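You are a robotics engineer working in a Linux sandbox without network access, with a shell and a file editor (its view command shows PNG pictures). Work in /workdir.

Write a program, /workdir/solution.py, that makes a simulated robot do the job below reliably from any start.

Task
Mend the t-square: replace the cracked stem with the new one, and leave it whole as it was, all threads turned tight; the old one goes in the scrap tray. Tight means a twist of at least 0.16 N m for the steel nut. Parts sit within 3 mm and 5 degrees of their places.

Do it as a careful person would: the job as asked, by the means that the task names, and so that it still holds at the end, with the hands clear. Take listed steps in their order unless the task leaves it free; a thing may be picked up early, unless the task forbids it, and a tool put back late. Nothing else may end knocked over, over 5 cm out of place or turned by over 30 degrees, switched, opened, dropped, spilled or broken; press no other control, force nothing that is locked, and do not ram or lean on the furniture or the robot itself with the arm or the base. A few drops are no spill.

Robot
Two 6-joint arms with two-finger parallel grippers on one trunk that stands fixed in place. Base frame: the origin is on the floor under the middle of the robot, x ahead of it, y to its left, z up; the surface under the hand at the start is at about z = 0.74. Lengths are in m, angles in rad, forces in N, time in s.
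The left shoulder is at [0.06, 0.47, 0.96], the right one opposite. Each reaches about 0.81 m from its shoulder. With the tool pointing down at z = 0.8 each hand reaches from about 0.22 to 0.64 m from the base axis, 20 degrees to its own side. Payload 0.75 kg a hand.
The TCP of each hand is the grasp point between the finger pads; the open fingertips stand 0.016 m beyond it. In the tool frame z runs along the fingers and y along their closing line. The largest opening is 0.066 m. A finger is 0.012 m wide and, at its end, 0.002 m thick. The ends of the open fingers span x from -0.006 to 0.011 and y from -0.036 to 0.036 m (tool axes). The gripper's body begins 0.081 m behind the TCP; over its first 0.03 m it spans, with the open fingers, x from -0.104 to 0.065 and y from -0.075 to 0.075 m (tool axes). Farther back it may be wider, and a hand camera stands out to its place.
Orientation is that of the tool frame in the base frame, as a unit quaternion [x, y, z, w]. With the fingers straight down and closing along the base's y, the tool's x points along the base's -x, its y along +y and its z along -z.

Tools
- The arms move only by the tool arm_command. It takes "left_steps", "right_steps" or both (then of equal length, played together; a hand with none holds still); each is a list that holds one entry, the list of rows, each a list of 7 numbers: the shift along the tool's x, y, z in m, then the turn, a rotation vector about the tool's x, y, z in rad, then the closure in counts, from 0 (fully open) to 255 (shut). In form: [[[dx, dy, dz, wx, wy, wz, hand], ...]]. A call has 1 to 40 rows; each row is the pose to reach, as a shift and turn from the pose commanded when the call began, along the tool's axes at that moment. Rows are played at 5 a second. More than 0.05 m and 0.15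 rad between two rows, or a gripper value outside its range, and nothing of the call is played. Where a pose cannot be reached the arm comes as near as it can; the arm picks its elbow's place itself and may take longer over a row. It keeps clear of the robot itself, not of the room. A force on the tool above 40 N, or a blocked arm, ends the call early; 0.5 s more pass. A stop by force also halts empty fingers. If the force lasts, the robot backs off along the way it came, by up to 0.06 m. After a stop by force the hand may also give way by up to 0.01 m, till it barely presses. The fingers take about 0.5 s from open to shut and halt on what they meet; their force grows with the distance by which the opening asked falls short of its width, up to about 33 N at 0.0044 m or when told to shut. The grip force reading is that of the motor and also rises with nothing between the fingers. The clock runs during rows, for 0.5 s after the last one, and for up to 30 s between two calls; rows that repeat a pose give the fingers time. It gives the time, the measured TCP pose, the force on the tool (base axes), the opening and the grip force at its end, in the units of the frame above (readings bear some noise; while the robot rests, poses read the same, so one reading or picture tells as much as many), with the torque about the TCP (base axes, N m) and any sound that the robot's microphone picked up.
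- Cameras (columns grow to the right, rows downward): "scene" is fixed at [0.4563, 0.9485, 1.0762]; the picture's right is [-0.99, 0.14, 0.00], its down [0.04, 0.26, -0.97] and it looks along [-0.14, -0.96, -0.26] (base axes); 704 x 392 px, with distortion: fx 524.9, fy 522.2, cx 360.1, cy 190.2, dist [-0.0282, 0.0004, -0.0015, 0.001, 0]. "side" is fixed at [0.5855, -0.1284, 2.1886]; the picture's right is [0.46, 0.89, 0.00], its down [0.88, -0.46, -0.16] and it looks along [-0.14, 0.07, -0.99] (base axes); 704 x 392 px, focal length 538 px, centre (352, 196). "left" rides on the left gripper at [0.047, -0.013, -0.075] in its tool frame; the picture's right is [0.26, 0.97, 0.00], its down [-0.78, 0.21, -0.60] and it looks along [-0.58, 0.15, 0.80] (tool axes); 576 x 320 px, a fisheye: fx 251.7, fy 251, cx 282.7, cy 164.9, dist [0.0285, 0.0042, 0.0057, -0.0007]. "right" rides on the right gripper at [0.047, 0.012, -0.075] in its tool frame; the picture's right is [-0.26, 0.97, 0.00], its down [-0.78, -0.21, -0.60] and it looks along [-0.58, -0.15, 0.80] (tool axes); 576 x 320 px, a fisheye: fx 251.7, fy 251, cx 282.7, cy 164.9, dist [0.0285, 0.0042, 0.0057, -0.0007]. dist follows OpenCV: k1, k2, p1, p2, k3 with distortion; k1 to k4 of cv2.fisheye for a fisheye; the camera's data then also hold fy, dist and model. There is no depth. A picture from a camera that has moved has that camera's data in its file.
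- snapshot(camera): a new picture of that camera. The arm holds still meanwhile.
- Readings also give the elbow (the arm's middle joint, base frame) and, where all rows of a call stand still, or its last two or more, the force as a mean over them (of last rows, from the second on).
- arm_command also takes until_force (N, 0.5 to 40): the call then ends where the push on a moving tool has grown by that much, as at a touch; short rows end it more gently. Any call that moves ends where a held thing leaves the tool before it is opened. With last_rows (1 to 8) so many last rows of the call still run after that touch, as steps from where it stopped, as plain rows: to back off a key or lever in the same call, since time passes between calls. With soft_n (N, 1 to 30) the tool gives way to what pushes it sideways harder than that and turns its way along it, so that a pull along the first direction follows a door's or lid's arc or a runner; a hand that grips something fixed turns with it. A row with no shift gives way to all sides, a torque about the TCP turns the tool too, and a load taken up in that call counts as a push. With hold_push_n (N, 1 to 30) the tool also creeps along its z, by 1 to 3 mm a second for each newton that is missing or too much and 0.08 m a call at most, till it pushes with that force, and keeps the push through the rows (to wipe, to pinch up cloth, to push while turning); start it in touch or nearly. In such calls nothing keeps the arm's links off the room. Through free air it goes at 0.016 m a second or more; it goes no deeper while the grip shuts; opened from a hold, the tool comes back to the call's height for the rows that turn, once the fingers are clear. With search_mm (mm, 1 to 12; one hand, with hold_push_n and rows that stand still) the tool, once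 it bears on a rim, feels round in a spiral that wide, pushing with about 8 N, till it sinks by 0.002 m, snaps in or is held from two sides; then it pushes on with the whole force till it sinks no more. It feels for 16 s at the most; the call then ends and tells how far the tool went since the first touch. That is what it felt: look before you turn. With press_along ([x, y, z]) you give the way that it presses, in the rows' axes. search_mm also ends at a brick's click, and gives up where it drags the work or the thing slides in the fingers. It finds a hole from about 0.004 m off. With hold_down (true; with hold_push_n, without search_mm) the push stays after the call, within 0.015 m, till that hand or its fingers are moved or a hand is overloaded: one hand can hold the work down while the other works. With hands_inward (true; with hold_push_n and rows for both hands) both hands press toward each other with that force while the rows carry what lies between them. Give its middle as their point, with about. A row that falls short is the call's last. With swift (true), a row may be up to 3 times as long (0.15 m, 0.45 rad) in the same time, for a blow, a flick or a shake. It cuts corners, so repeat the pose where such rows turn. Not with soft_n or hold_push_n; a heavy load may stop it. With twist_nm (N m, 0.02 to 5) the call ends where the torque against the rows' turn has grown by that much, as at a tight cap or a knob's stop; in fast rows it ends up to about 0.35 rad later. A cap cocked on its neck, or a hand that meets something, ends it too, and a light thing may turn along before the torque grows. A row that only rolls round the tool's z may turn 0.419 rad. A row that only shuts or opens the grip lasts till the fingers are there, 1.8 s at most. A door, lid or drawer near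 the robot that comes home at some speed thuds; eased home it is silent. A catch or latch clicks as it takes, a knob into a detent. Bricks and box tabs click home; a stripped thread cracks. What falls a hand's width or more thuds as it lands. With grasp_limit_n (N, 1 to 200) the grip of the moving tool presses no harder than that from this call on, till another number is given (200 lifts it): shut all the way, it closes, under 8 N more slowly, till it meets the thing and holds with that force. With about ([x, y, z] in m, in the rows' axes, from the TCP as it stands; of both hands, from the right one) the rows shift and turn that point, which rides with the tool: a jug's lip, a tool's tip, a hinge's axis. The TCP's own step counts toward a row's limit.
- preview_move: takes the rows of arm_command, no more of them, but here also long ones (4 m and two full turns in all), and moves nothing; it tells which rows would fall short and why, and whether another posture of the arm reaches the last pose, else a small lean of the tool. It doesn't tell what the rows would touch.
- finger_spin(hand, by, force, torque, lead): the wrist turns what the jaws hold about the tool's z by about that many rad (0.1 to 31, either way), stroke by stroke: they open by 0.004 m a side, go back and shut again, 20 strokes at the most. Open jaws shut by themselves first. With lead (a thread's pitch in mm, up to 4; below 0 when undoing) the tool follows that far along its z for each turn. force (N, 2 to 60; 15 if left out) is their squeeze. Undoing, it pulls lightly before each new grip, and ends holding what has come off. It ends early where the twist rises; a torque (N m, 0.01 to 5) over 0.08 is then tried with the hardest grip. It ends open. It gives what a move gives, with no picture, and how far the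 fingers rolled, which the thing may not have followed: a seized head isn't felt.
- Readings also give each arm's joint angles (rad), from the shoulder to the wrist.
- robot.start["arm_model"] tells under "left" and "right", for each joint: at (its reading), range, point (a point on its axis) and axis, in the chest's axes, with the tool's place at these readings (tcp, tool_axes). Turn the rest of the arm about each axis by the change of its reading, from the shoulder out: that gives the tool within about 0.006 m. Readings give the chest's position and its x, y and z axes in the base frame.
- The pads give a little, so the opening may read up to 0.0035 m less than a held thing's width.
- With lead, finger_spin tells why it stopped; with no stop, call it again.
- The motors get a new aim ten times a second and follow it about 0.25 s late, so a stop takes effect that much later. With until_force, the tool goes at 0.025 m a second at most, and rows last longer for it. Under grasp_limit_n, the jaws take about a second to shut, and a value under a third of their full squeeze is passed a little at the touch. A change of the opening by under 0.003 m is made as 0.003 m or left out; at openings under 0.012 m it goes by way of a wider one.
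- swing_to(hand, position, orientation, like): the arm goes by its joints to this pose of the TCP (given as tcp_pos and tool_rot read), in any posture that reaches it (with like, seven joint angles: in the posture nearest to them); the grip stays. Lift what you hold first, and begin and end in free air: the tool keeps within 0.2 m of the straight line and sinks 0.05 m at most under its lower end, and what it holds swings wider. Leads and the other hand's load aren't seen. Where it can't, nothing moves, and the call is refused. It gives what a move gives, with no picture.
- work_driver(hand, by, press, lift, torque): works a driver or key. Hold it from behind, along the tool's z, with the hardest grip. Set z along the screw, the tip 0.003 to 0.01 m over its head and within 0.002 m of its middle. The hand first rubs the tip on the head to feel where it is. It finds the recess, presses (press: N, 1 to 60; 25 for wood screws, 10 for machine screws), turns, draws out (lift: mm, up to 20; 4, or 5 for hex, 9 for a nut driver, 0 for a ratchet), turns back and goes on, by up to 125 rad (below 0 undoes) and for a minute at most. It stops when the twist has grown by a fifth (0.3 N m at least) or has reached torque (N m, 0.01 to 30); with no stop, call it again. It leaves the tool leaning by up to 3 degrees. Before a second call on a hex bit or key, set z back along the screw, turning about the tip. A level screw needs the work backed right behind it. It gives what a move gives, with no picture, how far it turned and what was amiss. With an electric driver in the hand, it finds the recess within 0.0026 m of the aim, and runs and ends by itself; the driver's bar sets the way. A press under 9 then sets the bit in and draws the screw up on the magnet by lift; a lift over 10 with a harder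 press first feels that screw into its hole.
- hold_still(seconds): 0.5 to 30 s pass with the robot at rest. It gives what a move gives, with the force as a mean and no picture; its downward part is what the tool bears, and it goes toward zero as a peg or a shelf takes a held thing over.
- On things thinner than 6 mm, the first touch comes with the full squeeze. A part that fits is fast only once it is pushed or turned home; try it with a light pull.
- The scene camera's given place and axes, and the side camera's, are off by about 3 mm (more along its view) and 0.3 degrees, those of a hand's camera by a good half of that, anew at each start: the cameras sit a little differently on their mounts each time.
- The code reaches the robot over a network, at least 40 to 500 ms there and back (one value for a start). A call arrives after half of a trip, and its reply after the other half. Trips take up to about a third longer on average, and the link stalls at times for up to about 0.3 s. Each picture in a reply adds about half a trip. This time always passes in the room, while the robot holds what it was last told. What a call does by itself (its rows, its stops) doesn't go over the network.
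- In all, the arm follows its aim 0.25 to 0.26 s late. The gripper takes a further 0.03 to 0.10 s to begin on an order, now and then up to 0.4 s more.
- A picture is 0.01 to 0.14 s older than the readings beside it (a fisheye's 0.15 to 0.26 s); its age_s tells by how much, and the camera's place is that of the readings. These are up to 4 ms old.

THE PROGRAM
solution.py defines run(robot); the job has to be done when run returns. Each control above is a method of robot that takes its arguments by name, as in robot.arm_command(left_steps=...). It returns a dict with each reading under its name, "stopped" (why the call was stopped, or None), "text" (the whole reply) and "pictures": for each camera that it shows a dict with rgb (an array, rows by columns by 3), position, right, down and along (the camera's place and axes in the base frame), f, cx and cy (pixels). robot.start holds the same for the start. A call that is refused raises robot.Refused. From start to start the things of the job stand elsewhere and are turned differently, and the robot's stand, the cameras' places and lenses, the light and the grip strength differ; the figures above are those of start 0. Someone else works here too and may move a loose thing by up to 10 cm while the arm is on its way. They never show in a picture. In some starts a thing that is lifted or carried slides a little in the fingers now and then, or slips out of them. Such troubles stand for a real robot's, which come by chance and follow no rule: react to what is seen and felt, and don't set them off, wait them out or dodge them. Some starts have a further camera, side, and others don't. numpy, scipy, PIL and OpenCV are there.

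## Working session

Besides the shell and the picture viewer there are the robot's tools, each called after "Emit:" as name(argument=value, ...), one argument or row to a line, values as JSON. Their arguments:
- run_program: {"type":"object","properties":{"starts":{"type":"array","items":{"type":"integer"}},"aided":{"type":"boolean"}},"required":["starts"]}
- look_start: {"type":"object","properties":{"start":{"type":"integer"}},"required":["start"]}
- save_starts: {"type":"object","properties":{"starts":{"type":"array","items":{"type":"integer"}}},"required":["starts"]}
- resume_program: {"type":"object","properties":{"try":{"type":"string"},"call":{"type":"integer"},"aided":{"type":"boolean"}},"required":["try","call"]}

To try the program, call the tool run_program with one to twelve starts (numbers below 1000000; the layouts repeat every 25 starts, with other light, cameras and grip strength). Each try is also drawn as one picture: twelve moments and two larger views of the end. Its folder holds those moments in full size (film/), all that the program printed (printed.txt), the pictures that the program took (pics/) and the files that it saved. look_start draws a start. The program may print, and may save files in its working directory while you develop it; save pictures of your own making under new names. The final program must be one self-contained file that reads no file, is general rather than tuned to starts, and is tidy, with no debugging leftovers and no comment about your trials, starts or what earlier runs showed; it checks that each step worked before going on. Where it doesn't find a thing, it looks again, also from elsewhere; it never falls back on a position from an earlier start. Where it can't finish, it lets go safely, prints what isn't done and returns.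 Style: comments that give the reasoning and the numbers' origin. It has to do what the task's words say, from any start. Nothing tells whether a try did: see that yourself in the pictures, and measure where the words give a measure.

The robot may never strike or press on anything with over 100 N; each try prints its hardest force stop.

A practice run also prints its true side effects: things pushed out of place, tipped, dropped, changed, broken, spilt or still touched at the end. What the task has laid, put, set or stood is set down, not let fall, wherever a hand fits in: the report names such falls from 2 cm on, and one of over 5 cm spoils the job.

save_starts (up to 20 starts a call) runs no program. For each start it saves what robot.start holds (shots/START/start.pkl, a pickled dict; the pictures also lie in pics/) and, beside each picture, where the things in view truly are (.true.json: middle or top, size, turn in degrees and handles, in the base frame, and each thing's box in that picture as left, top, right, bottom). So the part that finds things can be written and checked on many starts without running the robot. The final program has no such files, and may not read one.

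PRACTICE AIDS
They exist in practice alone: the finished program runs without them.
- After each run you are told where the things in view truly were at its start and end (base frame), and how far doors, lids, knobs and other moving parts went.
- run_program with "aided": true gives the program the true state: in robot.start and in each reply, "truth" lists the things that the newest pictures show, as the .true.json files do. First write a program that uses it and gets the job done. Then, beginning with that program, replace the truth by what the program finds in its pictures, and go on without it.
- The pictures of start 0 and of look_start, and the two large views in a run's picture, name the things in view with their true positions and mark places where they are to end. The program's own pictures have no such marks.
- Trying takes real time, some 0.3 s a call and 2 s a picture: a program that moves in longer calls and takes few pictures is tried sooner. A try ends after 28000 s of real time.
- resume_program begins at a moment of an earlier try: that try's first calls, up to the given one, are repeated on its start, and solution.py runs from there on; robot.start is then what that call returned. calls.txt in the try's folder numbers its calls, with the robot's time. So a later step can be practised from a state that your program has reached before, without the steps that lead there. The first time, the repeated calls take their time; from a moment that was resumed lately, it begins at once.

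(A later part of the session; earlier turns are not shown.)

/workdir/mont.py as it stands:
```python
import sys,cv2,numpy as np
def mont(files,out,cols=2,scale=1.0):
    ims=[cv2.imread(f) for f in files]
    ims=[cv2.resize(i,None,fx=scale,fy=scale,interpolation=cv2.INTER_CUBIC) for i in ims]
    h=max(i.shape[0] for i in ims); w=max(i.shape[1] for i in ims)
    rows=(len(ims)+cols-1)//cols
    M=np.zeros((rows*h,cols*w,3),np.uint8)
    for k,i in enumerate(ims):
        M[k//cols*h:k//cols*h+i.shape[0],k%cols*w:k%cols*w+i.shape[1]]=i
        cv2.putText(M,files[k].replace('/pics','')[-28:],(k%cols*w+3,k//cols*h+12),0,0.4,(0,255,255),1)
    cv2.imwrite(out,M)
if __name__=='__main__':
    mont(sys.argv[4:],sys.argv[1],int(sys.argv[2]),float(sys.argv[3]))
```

View /workdir/v/a.png

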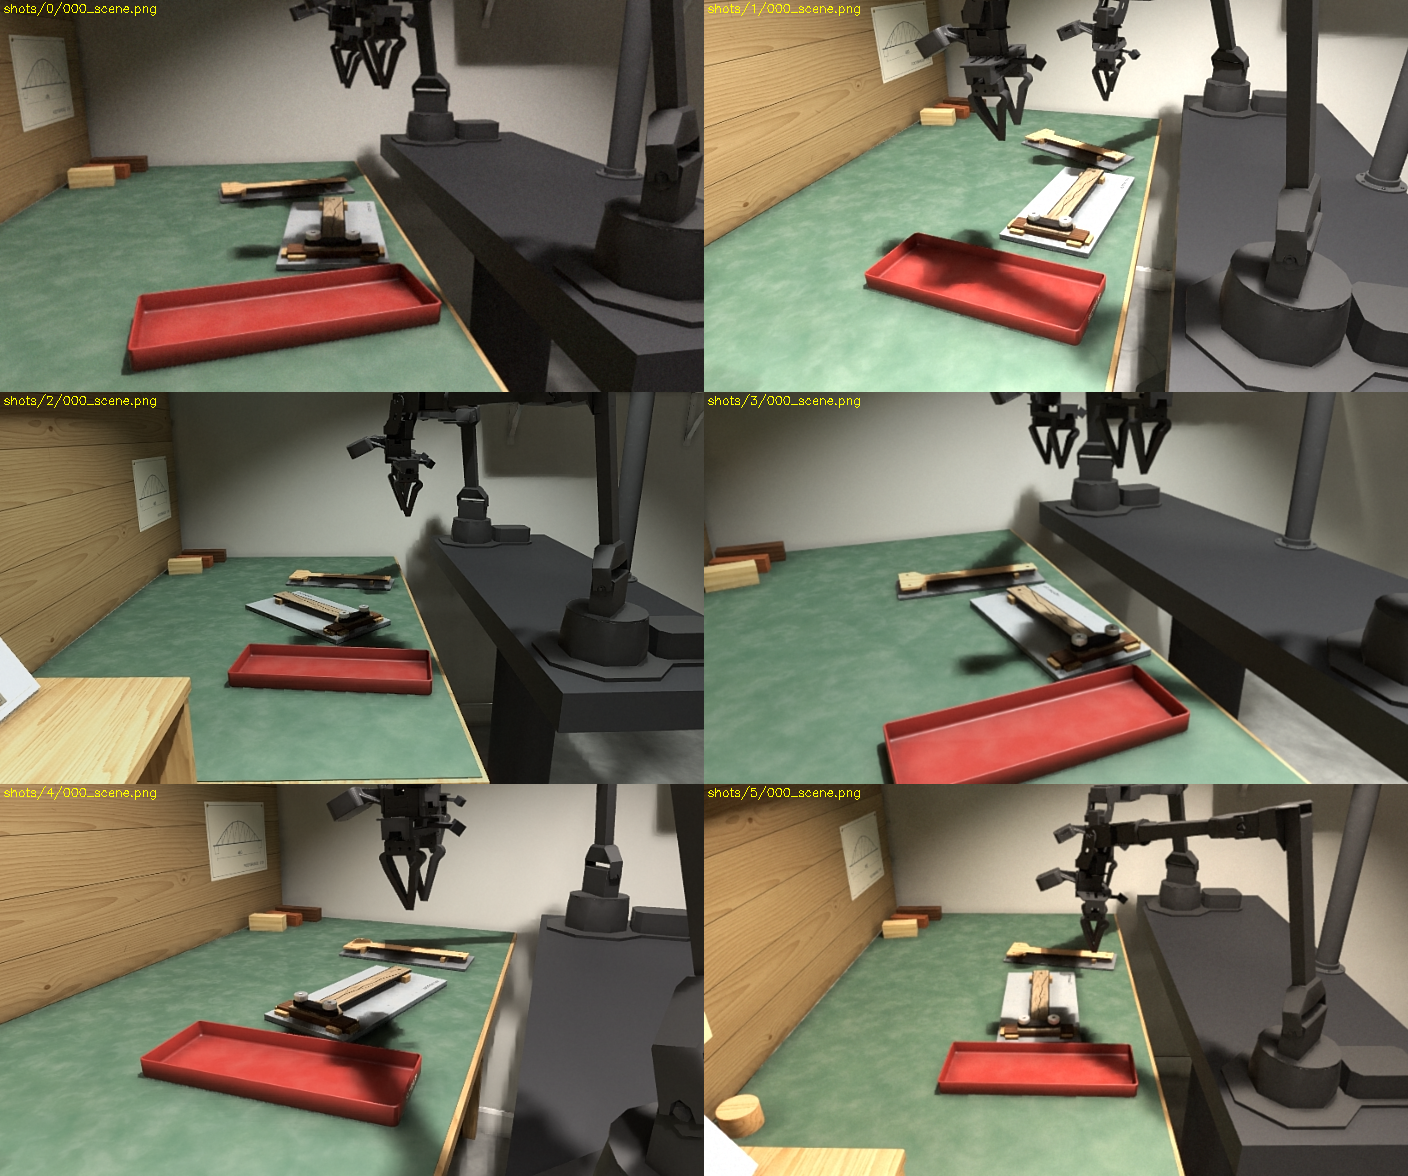

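View /workdir/v/b.png

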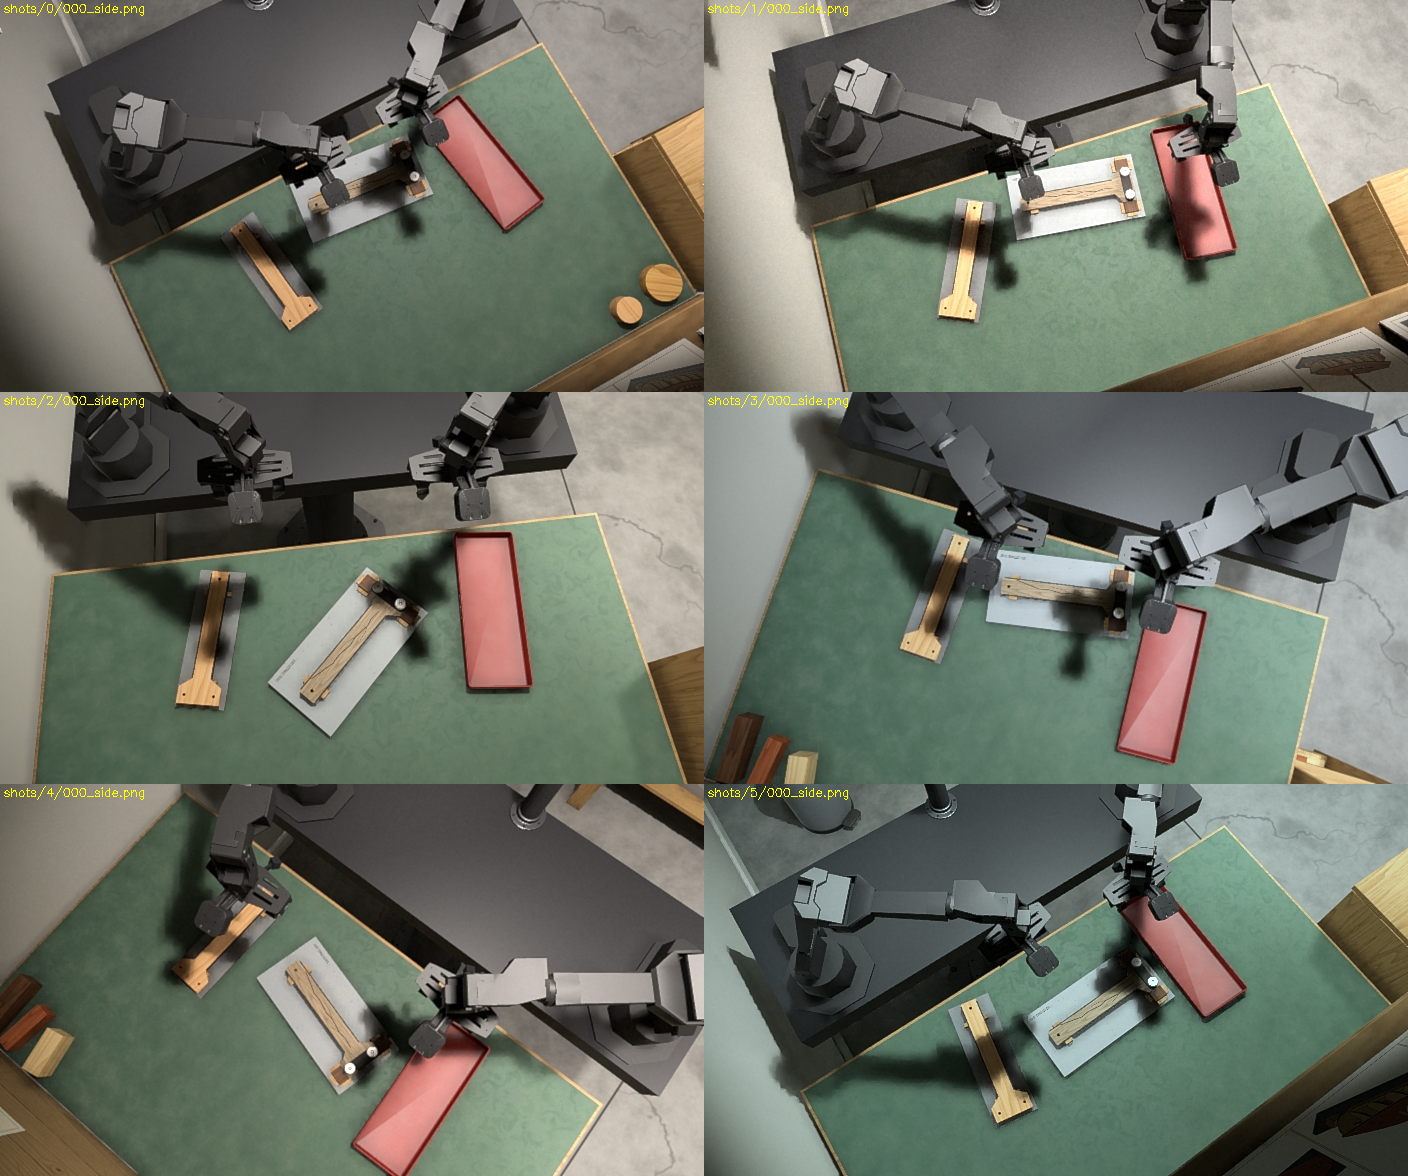

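View /workdir/v/c.png

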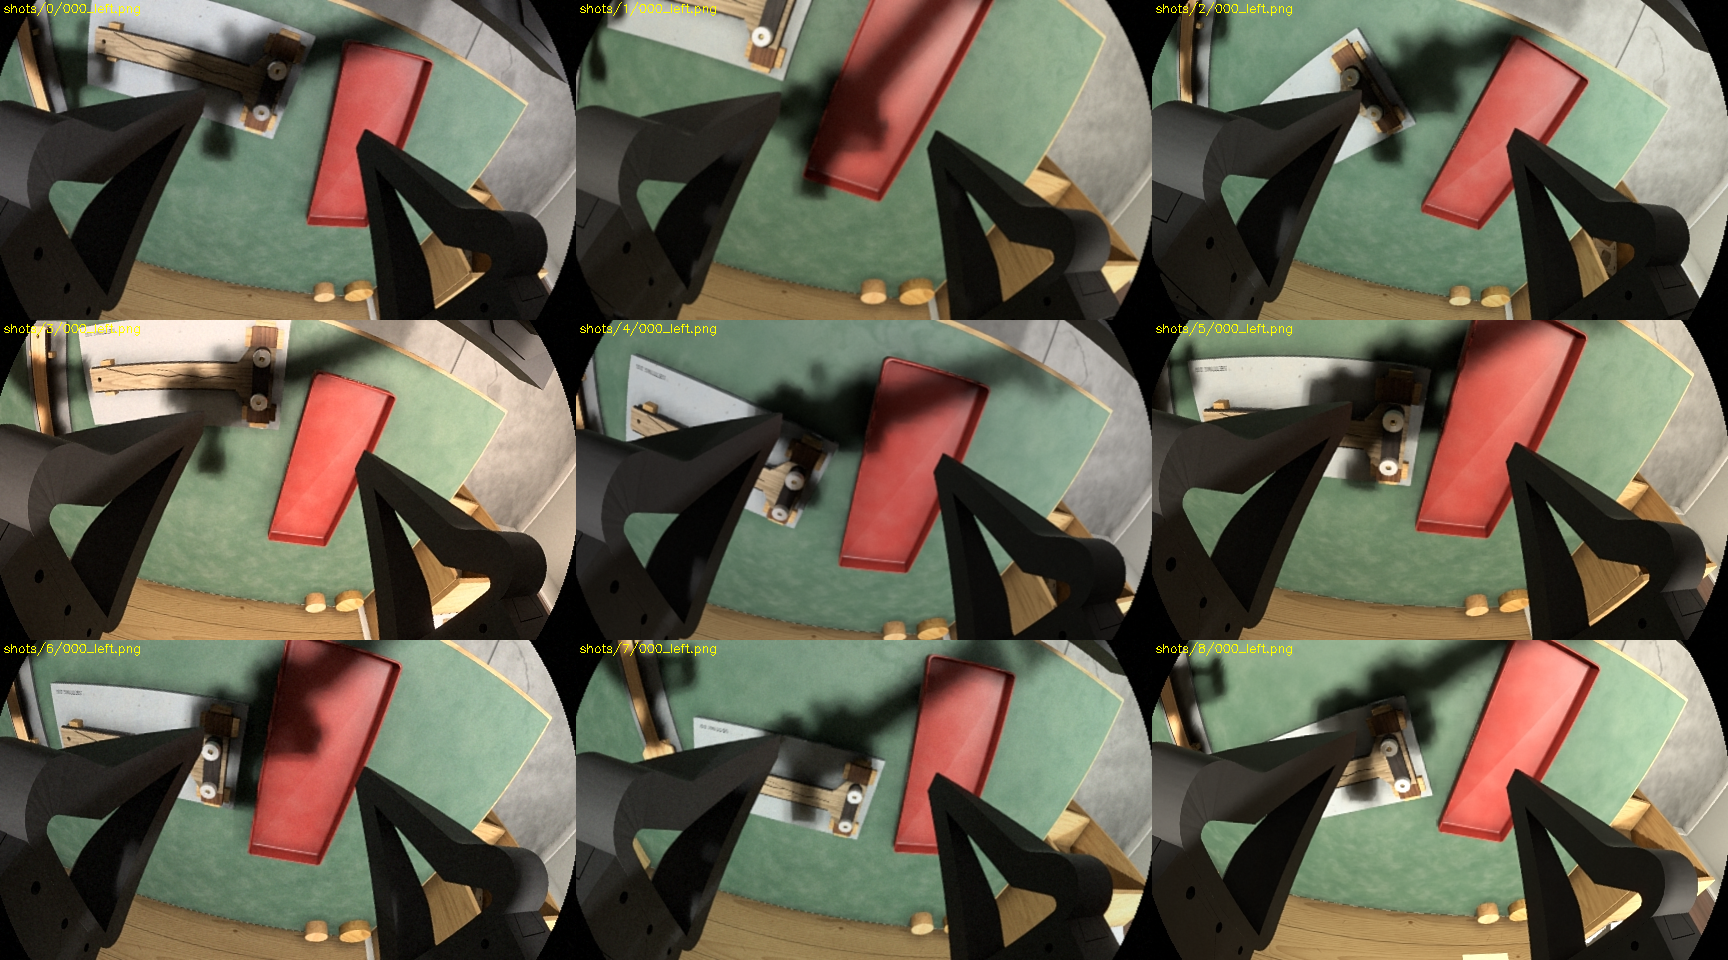

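```bash
cd /workdir; cat > solution.py <<'E'
import numpy as np, pickle, cv2
from scipy.spatial.transform import Rotation as Rot
def down(yaw):
    # yaw 0: tool x -> -x
    return Rot.from_euler('z',yaw).as_matrix()@np.diag([-1.,1,-1])
LOG=[]
class Arm:
    def __init__(s,robot,side):
        s.r=robot;s.side=side
        s.p=np.array(robot.start[side+'_tcp_pos']);s.R=Rot.from_quat(robot.start[side+'_tool_rot']).as_matrix();s.g=0
    def go(s,p,R,g=None,step=0.03,**kw):
        if g is not None: s.g=g
        d=s.R.T@(np.array(p)-s.p); w=Rot.from_matrix(s.R.T@R).as_rotvec()
        n=int(max(1,np.ceil(np.linalg.norm(d)/step),np.ceil(np.linalg.norm(w)/0.12)))
        rows=[list(d*(k+1)/n)+list(w*(k+1)/n)+[s.g] for k in range(n)]
        rows+= [rows[-1]]*2
        r=s.r.arm_command(**{s.side+'_steps':[[[float(x) for x in q] for q in rows]]},**kw)
        s.p=np.array(p);s.R=R
        LOG.append(r)
        print('GO',s.side,np.round(p,4),'->',r[s.side+'_tcp_pos'],np.round(np.degrees(Rot.from_matrix(Rot.from_quat(r[s.side+'_tool_rot']).as_matrix()@R.T).as_rotvec()),2),r['stopped'],list(r['pictures']),r['time'])
        return r
def run(robot):
    T=robot.start['truth']
    print(T)
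    print([m for m in dir(robot) if not m.startswith('_')])
    th={}
    for t in (T['things'] if isinstance(T,dict) else T):
        if 'centre' in t: th.setdefault(t['name'],[]).append(t)
    L=Arm(robot,'left');Rr=Arm(robot,'right')
    c=np.array(th['clamp strip'][0]['centre']); yaw=np.radians(th['clamp strip'][0]['yaw'])
    ns=np.array(th['new stem'][0]['centre'])
    r=Rr.go([ns[0],ns[1],0.92],down(0))
    print(r['text']); print(r.keys())
    def snap(c):
        r=robot.snapshot(camera=c); LOG.append(r); return r
    r=snap('right'); print(r['text'])
    Rr.go([ns[0]+0.13,ns[1],0.82],down(0)); snap('right')
    Rr.go([ns[0]-0.1,ns[1],0.82],down(0)); snap('right')
    Rr.go([ns[0],ns[1],0.82],down(0)); snap('right')
    Rr.go([ns[0],ns[1],0.95],down(0))
    for z in (0.92,0.86,0.825):
        L.go([c[0],c[1],z],down(0)); snap('left'); snap('scene')
    L.go([c[0],c[1],0.83],down(-np.pi/2)); snap('left')
    L.go([c[0],c[1]-0.1,0.83],down(-np.pi/2)); snap('left')
    L.go([c[0],c[1]-0.25,0.83],down(0)); snap('left')
    L.go([c[0],c[1],0.83],down(0)); 
    L.go([c[0],c[1],0.83],down(np.pi/2)); snap('left')
    L.go([c[0],c[1]-0.1,0.83],down(np.pi/2),g=255); snap('left')
    r=robot.preview_move(left_steps=[[[0,0,-0.1,0,0,1.0,0]]]); print(r)
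    pickle.dump(LOG,open('log.pkl','wb'))
E
```

```text
(no output)
```

Emit:
run_program(
  starts=[5],
  aided=true,
)

```text
start 5: the program ran to its end; ended at 37 s after 30 calls; force stops 0; side effects: none; picture: runs/003_start5/film.png
truly, at the start (base frame, m): setting jig middle [0.485, 0.037, 0.754], turned -88.0 degrees; walnut square head middle [0.481, 0.177, 0.772], turned -88.0 degrees; new stem middle [0.437, -0.256, 0.762], turned 170.0 degrees; clamp strip middle [0.481, 0.177, 0.777], turned -88.0 degrees; steel nut middle [0.449, 0.176, 0.787], turned -88.0 degrees; steel nut middle [0.513, 0.178, 0.787], turned -88.0 degrees; cracked stem middle [0.485, 0.043, 0.771], turned -88.0 degrees; scrap tray top [0.474, 0.308, 0.744], turned -1.0 degrees; scrap tray middle [0.474, 0.308, 0.755], turned -1.0 degrees; spare stem board middle [0.437, -0.256, 0.75], turned 170.0 degrees
truly, at the end (base frame, m): setting jig middle [0.485, 0.037, 0.754], turned -88.0 degrees; walnut square head middle [0.481, 0.177, 0.772], turned -88.0 degrees; new stem middle [0.437, -0.256, 0.762], turned 170.0 degrees; clamp strip middle [0.481, 0.177, 0.777], turned -88.0 degrees; steel nut middle [0.449, 0.176, 0.787], turned -88.0 degrees; steel nut middle [0.513, 0.178, 0.787], turned -88.0 degrees; cracked stem middle [0.485, 0.043, 0.771], turned -88.0 degrees; scrap tray top [0.474, 0.308, 0.744], turned -1.0 degrees; spare stem board middle [0.437, -0.256, 0.75], turned 170.0 degrees; scrap tray middle [0.474, 0.308, 0.755], turned -1.0 degrees
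.57 -0.11] None [] 8.5
GO right [ 0.437 -0.256  0.82 ] -> [0.4353, -0.2551, 0.8208] [ 0.46  0.11 -0.11] None [] 10.8
GO right [ 0.437 -0.256  0.95 ] -> [0.4347, -0.2548, 0.9411] [-0.23  1.26  0.11] None [] 13.3
GO left [0.481 0.177 0.92 ] -> [0.4804, 0.177, 0.9198] [0.   0.   0.11] None [] 15.4
GO left [0.481 0.177 0.86 ] -> [0.4821, 0.1756, 0.866] [-0.34 -0.34  0.  ] None [] 17.9
GO left [0.481 0.177 0.825] -> [0.4831, 0.1748, 0.8307] [-0.46 -0.46  0.  ] None [] 20.1
GO left [0.481 0.177 0.83 ] -> [0.4807, 0.1761, 0.829] [-0.08  0.24  0.16] None [] 24.8
GO left [0.481 0.077 0.83 ] -> [0.48, 0.0755, 0.8319] [-0.08 -0.08 -0.16] None [] 27.1
GO left [ 0.481 -0.073  0.83 ] -> [0.4808, 0.0414, 0.8309] [  0.12  -0.24 -69.22] None [] 28.9
GO left [0.481 0.177 0.83 ] -> [0.4841, 0.0428, 0.832] [  0.12  -0.49 -68.81] None [] 30.3
GO left [0.481 0.177 0.83 ] -> [0.4834, 0.0453, 0.8293] [  0.26  -0.09 -69.02] None [] 34.3
GO left [0.481 0.077 0.83 ] -> [0.3878, 0.0097, 0.8149] [  0.52   1.03 -69.13] None [] 36.6
{'stopped': None, 'text': 'every row is in reach', 'every row is in reach': '', 'truth': [{'name': 'setting jig', 'centre': [0.485, 0.037, 0.754], 'size': [0.35, 0.18, 0.028], 'yaw': -88.0, 'tilt': 0, 'foot_top_z': [0.74, 0.768]}, {'name': 'walnut square head', 'centre': [0.481, 0.177, 0.772], 'size': [0.036, 0.15, 0.037], 'yaw': -88.0, 'tilt': 0, 'foot_top_z': [0.754, 0.791]}, {'name': 'new stem', 'centre': [0.437, -0.256, 0.762], 'size': [0.304, 0.092, 0.005], 'yaw': 170.0, 'tilt': 0, 'foot_top_z': [0.76, 0.765]}, {'name': 'clamp strip', 'centre': [0.481, 0.177, 0.777], 'size': [0.024, 0.094, 0.008], 'yaw': -88.0, 'tilt': 0, 'foot_top_z': [0.773, 0.781]}, {'name': 'steel nut', 'centre': [0.449, 0.176, 0.787], 'size': [0.023, 0.023, 0.013], 'yaw': -88.0, 'tilt': 0, 'foot_top_z':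 [0.781, 0.794]}, {'name': 'steel nut', 'centre': [0.513, 0.178, 0.787], 'size': [0.023, 0.023, 0.013], 'yaw': -88.0, 'tilt': 0, 'foot_top_z': [0.781, 0.794]}, {'name': 'cracked stem', 'centre': [0.485, 0.043, 0.771], 'size': [0.304, 0.092, 0.005], 'yaw': -88.0, 'tilt': 0, 'foot_top_z': [0.768, 0.773]}, {'name': 'scrap tray', 'top': [0.474, 0.308, 0.744], 'size': [0.36, 0.13], 'yaw': -1.0}, {'name': 'spare stem board', 'centre': [0.437, -0.256, 0.75], 'size': [0.32, 0.11, 0.02], 'yaw': 170.0, 'tilt': 0, 'foot_top_z': [0.74, 0.76]}, {'name': 'scrap tray', 'centre': [0.474, 0.308, 0.755], 'size': [0.37, 0.14, 0.03], 'yaw': -1.0, 'tilt': 0, 'foot_top_z': [0.74, 0.77]}], 'pictures': {}}
```

```bash
cd /workdir; ls -R runs/003_start5 | head -80; cut -c1-400 runs/003_start5/printed.txt; cat runs/003_start5/calls.txt | cut -c1-200
```

```text
runs/003_start5:
calls.txt
film
film.png
log.pkl
pics
printed.txt
solution.py

runs/003_start5/film:
00_0s.png
01_5s.png
02_5s.png
03_11s.png
04_16s.png
05_18s.png
06_18s.png
07_21s.png
08_27s.png
09_34s.png
10_34s.png
11_37s.png

runs/003_start5/pics:
000_left.json
000_left.png
000_right.json
000_right.png
000_scene.json
000_scene.png
000_side.json
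000_side.png
002_right.json
002_right.png
005_right.json
005_right.png
007_right.json
007_right.png
010_right.json
010_right.png
013_left.json
013_left.png
014_scene.json
014_scene.png
016_left.json
016_left.png
017_scene.json
017_scene.png
019_left.json
019_left.png
020_scene.json
020_scene.png
022_left.json
022_left.png
025_left.json
025_left.png
027_left.json
027_left.png
031_left.json
031_left.png
033_left.json
033_left.png
[{'name': 'setting jig', 'centre': [0.485, 0.037, 0.754], 'size': [0.35, 0.18, 0.028], 'yaw': -88.0, 'tilt': 0, 'foot_top_z': [0.74, 0.768]}, {'name': 'walnut square head', 'centre': [0.481, 0.177, 0.772], 'size': [0.036, 0.15, 0.037], 'yaw': -88.0, 'tilt': 0, 'foot_top_z': [0.754, 0.791]}, {'name': 'new stem', 'centre': [0.437, -0.256, 0.762], 'size': [0.304, 0.092, 0.005], 'yaw': 170.0, 'tilt': 
['Refused', 'start']
GO right [ 0.437 -0.256  0.92 ] -> [0.4378, -0.255, 0.9241] [ 0.34  0.   -0.34] None [] 2.7
time: 2.7
left_tcp_pos: [0.3686, 0.1957, 0.9827]
left_tool_rot: [0.001, 1.0, 0.006, -0.005]
left_force: [1.3, -0.7, 0.4]
left_mean force: [0.52, -0.45, 0.49]
left_ft_torque: [-0.02, 0.0, 0.0]
left_gripper_width: 0.066
left_grasp_force: 0.0
left_joint angles: [0.728, 0.215, 0.0, 1.552, -0.002, 1.393, 0.726]
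left_elbow: [0.1511, 0.3889, 1.2409]
right_tcp_pos: [0.4378, -0.255, 0.9241]
right_tool_rot: [0.003, 1.0, 0.003, 0.0]
right_force: [0.8, 1.8, 1.4]
right_mean force: [1.32, 0.72, 1.1]
right_ft_torque: [-0.08, 0.11, 0.0]
right_gripper_width: 0.066
right_grasp_force: 0.1
right_joint angles: [0.515, 0.323, 0.0, 1.593, 0.007, 1.222, 0.517]
right_elbow: [0.1921, -0.395, 1.226]
right joints allow a turn about the tool's z of: [2.443, -3.491]
chest position: [0.0, -0.0001, 0.9602]
chest axes: [[1.0, 0.0, 0.0], [0.0, 1.0, 0.0], [0.0, 0.0, 1.0]]
dict_keys(['stopped', 'text', 'time', 'left_tcp_pos', 'left_tool_rot', 'left_force', 'left_mean force', 'left_ft_torque', 'left_gripper_width', 'left_grasp_force', 'left_joint angles', 'left_elbow', 'right_tcp_pos', 'right_tool_rot', 'right_force', 'right_mean force', 'right_ft_torque', 'right_gripper_width', 'right_grasp_force', 'right_joint angles', 'right_elbow', "right joints allow a turn abou
taken
GO right [ 0.567 -0.256  0.82 ] -> [0.5643, -0.2547, 0.8221] [ 0.34  0.34 -0.23] None [] 5.4
GO right [ 0.337 -0.256  0.82 ] -> [0.3354, -0.2568, 0.8173] [-0.11  0.57 -0.11] None [] 8.5
GO right [ 0.437 -0.256  0.82 ] -> [0.4353, -0.2551, 0.8208] [ 0.46  0.11 -0.11] None [] 10.8
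GO right [ 0.437 -0.256  0.95 ] -> [0.4347, -0.2548, 0.9411] [-0.23  1.26  0.11] None [] 13.3
GO left [0.481 0.177 0.92 ] -> [0.4804, 0.177, 0.9198] [0.   0.   0.11] None [] 15.4
GO left [0.481 0.177 0.86 ] -> [0.4821, 0.1756, 0.866] [-0.34 -0.34  0.  ] None [] 17.9
GO left [0.481 0.177 0.825] -> [0.4831, 0.1748, 0.8307] [-0.46 -0.46  0.  ] None [] 20.1
GO left [0.481 0.177 0.83 ] -> [0.4807, 0.1761, 0.829] [-0.08  0.24  0.16] None [] 24.8
GO left [0.481 0.077 0.83 ] -> [0.48, 0.0755, 0.8319] [-0.08 -0.08 -0.16] None [] 27.1
GO left [ 0.481 -0.073  0.83 ] -> [0.4808, 0.0414, 0.8309] [  0.12  -0.24 -69.22] None [] 28.9
GO left [0.481 0.177 0.83 ] -> [0.4841, 0.0428, 0.832] [  0.12  -0.49 -68.81] None [] 30.3
GO left [0.481 0.177 0.83 ] -> [0.4834, 0.0453, 0.8293] [  0.26  -0.09 -69.02] None [] 34.3
GO left [0.481 0.077 0.83 ] -> [0.3878, 0.0097, 0.8149] [  0.52   1.03 -69.13] None [] 36.6
{'stopped': None, 'text': 'every row is in reach', 'every row is in reach': '', 'truth': [{'name': 'setting jig', 'centre': [0.485, 0.037, 0.754], 'size': [0.35, 0.18, 0.028], 'yaw': -88.0, 'tilt': 0, 'foot_top_z': [0.74, 0.768]}, {'name': 'walnut square head', 'centre': [0.481, 0.177, 0.772], 'size': [0.036, 0.15, 0.037], 'yaw': -88.0, 'tilt': 0, 'foot_top_z': [0.754, 0.791]}, {'name': 'new stem'
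1 2.7 s arm_command
2 2.9 s snapshot
3 5.4 s arm_command
4 5.6 s snapshot
5 8.5 s arm_command
6 8.7 s snapshot
7 10.8 s arm_command
8 11.0 s snapshot
9 13.3 s arm_command
10 15.4 s arm_command
11 15.6 s snapshot
12 16.0 s snapshot
13 17.9 s arm_command
14 18.1 s snapshot
15 18.4 s snapshot
16 20.1 s arm_command
17 20.3 s snapshot
18 20.7 s snapshot
19 24.8 s arm_command
20 25.0 s snapshot
21 27.1 s arm_command
22 27.3 s snapshot
23 28.9 s arm_command
24 29.2 s snapshot
25 30.3 s arm_command
26 34.3 s arm_command
27 34.5 s snapshot
28 36.6 s arm_command
29 36.8 s snapshot
30 37.2 s preview_move
```

View /workdir/runs/003_start5/film.png

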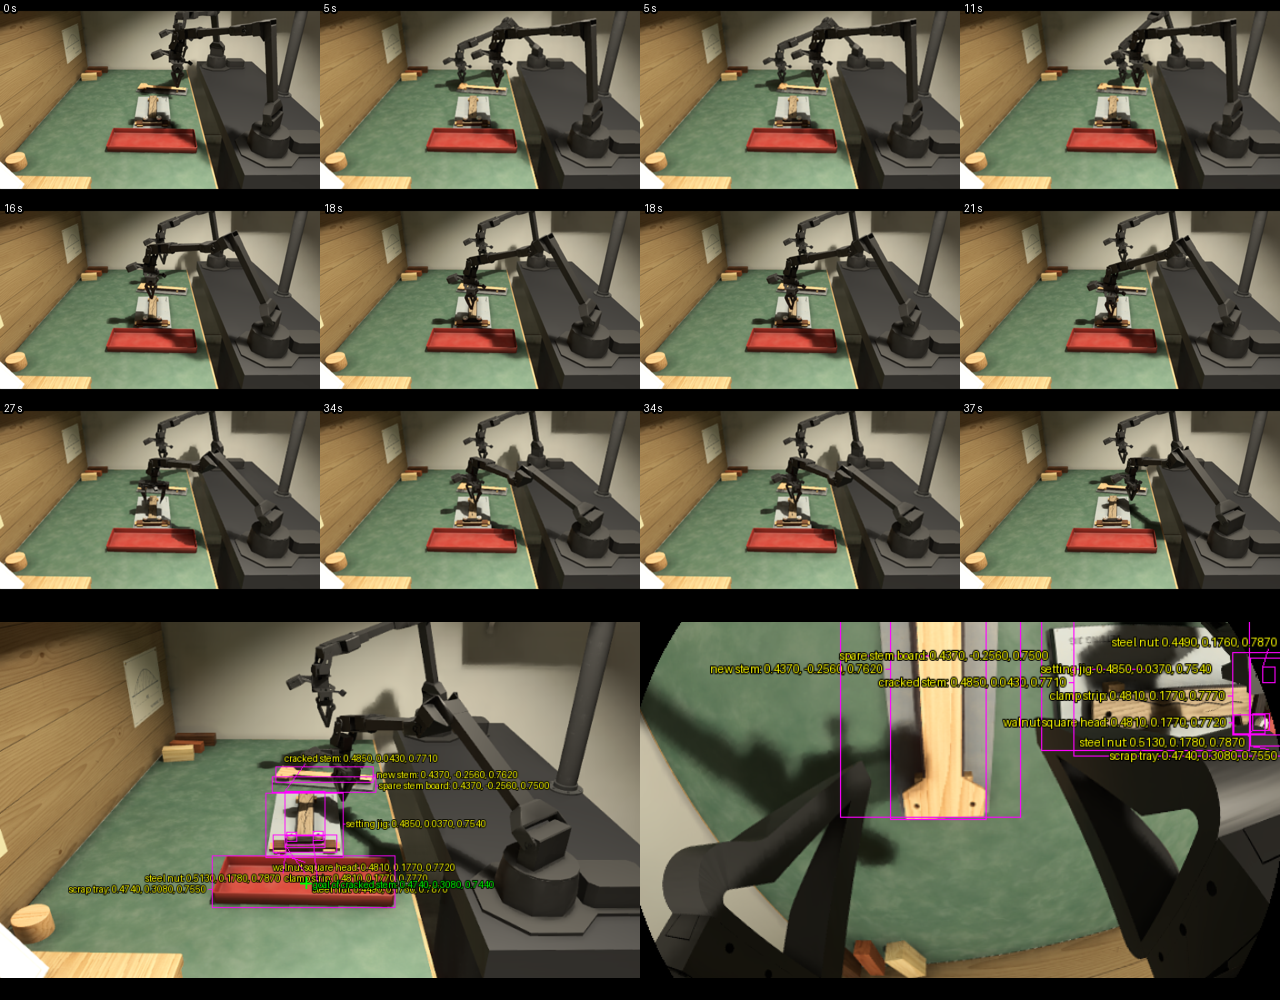

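```bash
cd /workdir; python3 -c "
import pickle
L=pickle.load(open('runs/003_start5/log.pkl','rb'))
for i in (20,22,24,25): print(i,L[i]['text']); print()
"; P=runs/003_start5/pics; python3 mont.py v/a.png 2 1.6 $P/{013,016,019,022,025,033}_left.png;  python3 mont.py v/b.png 2 1.6 $P/{002,005,007,010}_right.png
```

```text
20 time: 27.1
left_tcp_pos: [0.48, 0.0755, 0.8319]
left_tool_rot: [0.708, 0.706, 0.0, 0.001]
left_force: [-6.6, 5.1, 0.7]
left_mean force: [-5.77, 5.04, 0.14]
left_ft_torque: [-0.15, -0.06, 0.0]
left_gripper_width: 0.066
left_grasp_force: 0.0
left_joint angles: [0.754, 0.962, 0.0, 0.778, 0.0, 1.398, -0.82]
left_elbow: [0.264, 0.278, 1.083]
right_tcp_pos: [0.4358, -0.2545, 0.9447]
right_tool_rot: [-0.001, 1.0, 0.0, -0.008]
right_force: [1.5, 1.3, -1.7]
right_mean force: [1.34, 0.6, -1.56]
right_ft_torque: [0.07, -0.01, -0.01]
right_gripper_width: 0.066
right_grasp_force: 0.1
right_joint angles: [0.517, 0.309, 0.0, 1.545, 0.009, 1.304, 0.513]
right_elbow: [0.188, -0.3971, 1.2279]
left joints allow a turn about the tool's z of: [2.094, -3.84]
chest position: [0.0, -0.0001, 0.9602]
chest axes: [[1.0, 0.0, 0.0], [0.0, 1.0, 0.0], [0.0, 0.0, 1.0]]

22 time: 28.9
left_tcp_pos: [0.4808, 0.0414, 0.8309]
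left_tool_rot: [0.568, 0.823, 0.001, 0.002]
left_force: [-0.8, 0.5, -0.1]
left_ft_torque: [0.01, 0.09, -0.01]
left_gripper_width: 0.066
left_grasp_force: 0.1
left_joint angles: [0.796, 1.189, 0.0, 0.335, -0.002, 1.616, -0.412]
left_elbow: [0.27, 0.2549, 1.0171]
left hand out of reach, approached as far as the arm can: row 4 (row 4: joint 2 at its end (1 is at the shoulder); short by 0.008 m and 0.07 rad)
right_tcp_pos: [0.4358, -0.2547, 0.9451]
right_tool_rot: [-0.001, 1.0, 0.0, -0.007]
right_force: [0.7, 0.5, -1.8]
right_ft_torque: [0.06, -0.05, 0.0]
right_gripper_width: 0.066
right_grasp_force: 0.0
right_joint angles: [0.517, 0.307, 0.0, 1.543, 0.009, 1.304, 0.513]
right_elbow: [0.188, -0.3971, 1.2279]
left joints allow a turn about the tool's z of: [2.618, -3.316]
chest position: [0.0, -0.0001, 0.9602]
chest axes: [[1.0, 0.0, 0.0], [0.0, 1.0, 0.0], [0.0, 0.0, 1.0]]

24 time: 30.3
left_tcp_pos: [0.4841, 0.0428, 0.832]
left_tool_rot: [0.565, 0.825, 0.001, 0.004]
left_force: [-4.4, 4.1, 0.2]
left_ft_torque: [-0.09, -0.07, -0.01]
left_gripper_width: 0.066
left_grasp_force: 0.1
left_joint angles: [0.791, 1.201, 0.0, 0.307, -0.002, 1.627, -0.412]
left_elbow: [0.272, 0.2559, 1.013]
left hand out of reach, approached as far as the arm can: row 1 (row 1: joint 2 at its end (1 is at the shoulder); short by 0.024 m and 0.0 rad)
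right_tcp_pos: [0.4358, -0.2546, 0.9454]
right_tool_rot: [-0.001, 1.0, 0.0, -0.007]
right_force: [1.3, 0.6, -1.0]
right_ft_torque: [0.04, -0.03, 0.04]
right_gripper_width: 0.066
right_grasp_force: 0.1
right_joint angles: [0.517, 0.307, 0.0, 1.543, 0.009, 1.304, 0.513]
right_elbow: [0.188, -0.3971, 1.2279]
left joints allow a turn about the tool's z of: [2.618, -3.316]
chest position: [0.0, -0.0001, 0.9602]
chest axes: [[1.0, 0.0, 0.0], [0.0, 1.0, 0.0], [0.0, 0.0, 1.0]]

25 time: 34.3
left_tcp_pos: [0.4834, 0.0453, 0.8293]
left_tool_rot: [-0.182, 0.983, 0.001, 0.002]
left_force: [-4.6, 5.2, -0.1]
left_mean force: [-2.84, 2.6, -0.52]
left_ft_torque: [-0.06, -0.04, -0.03]
left_gripper_width: 0.066
left_grasp_force: 0.0
left_joint angles: [0.789, 1.178, 0.0, 0.361, -0.003, 1.602, 1.154]
left_elbow: [0.2711, 0.2569, 1.0199]
right_tcp_pos: [0.4361, -0.2545, 0.9458]
right_tool_rot: [-0.001, 1.0, 0.001, -0.006]
right_force: [0.0, -0.9, 0.3]
right_mean force: [0.88, 0.53, -1.16]
right_ft_torque: [0.03, -0.01, 0.0]
right_gripper_width: 0.066
right_grasp_force: 0.1
right_joint angles: [0.517, 0.307, 0.0, 1.543, 0.009, 1.304, 0.513]
right_elbow: [0.188, -0.3971, 1.2279]
left joints allow a turn about the tool's z of: [4.189, -1.745]
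chest position: [0.0, -0.0001, 0.9602]
chest axes: [[1.0, 0.0, 0.0], [0.0, 1.0, 0.0], [0.0, 0.0, 1.0]]
```

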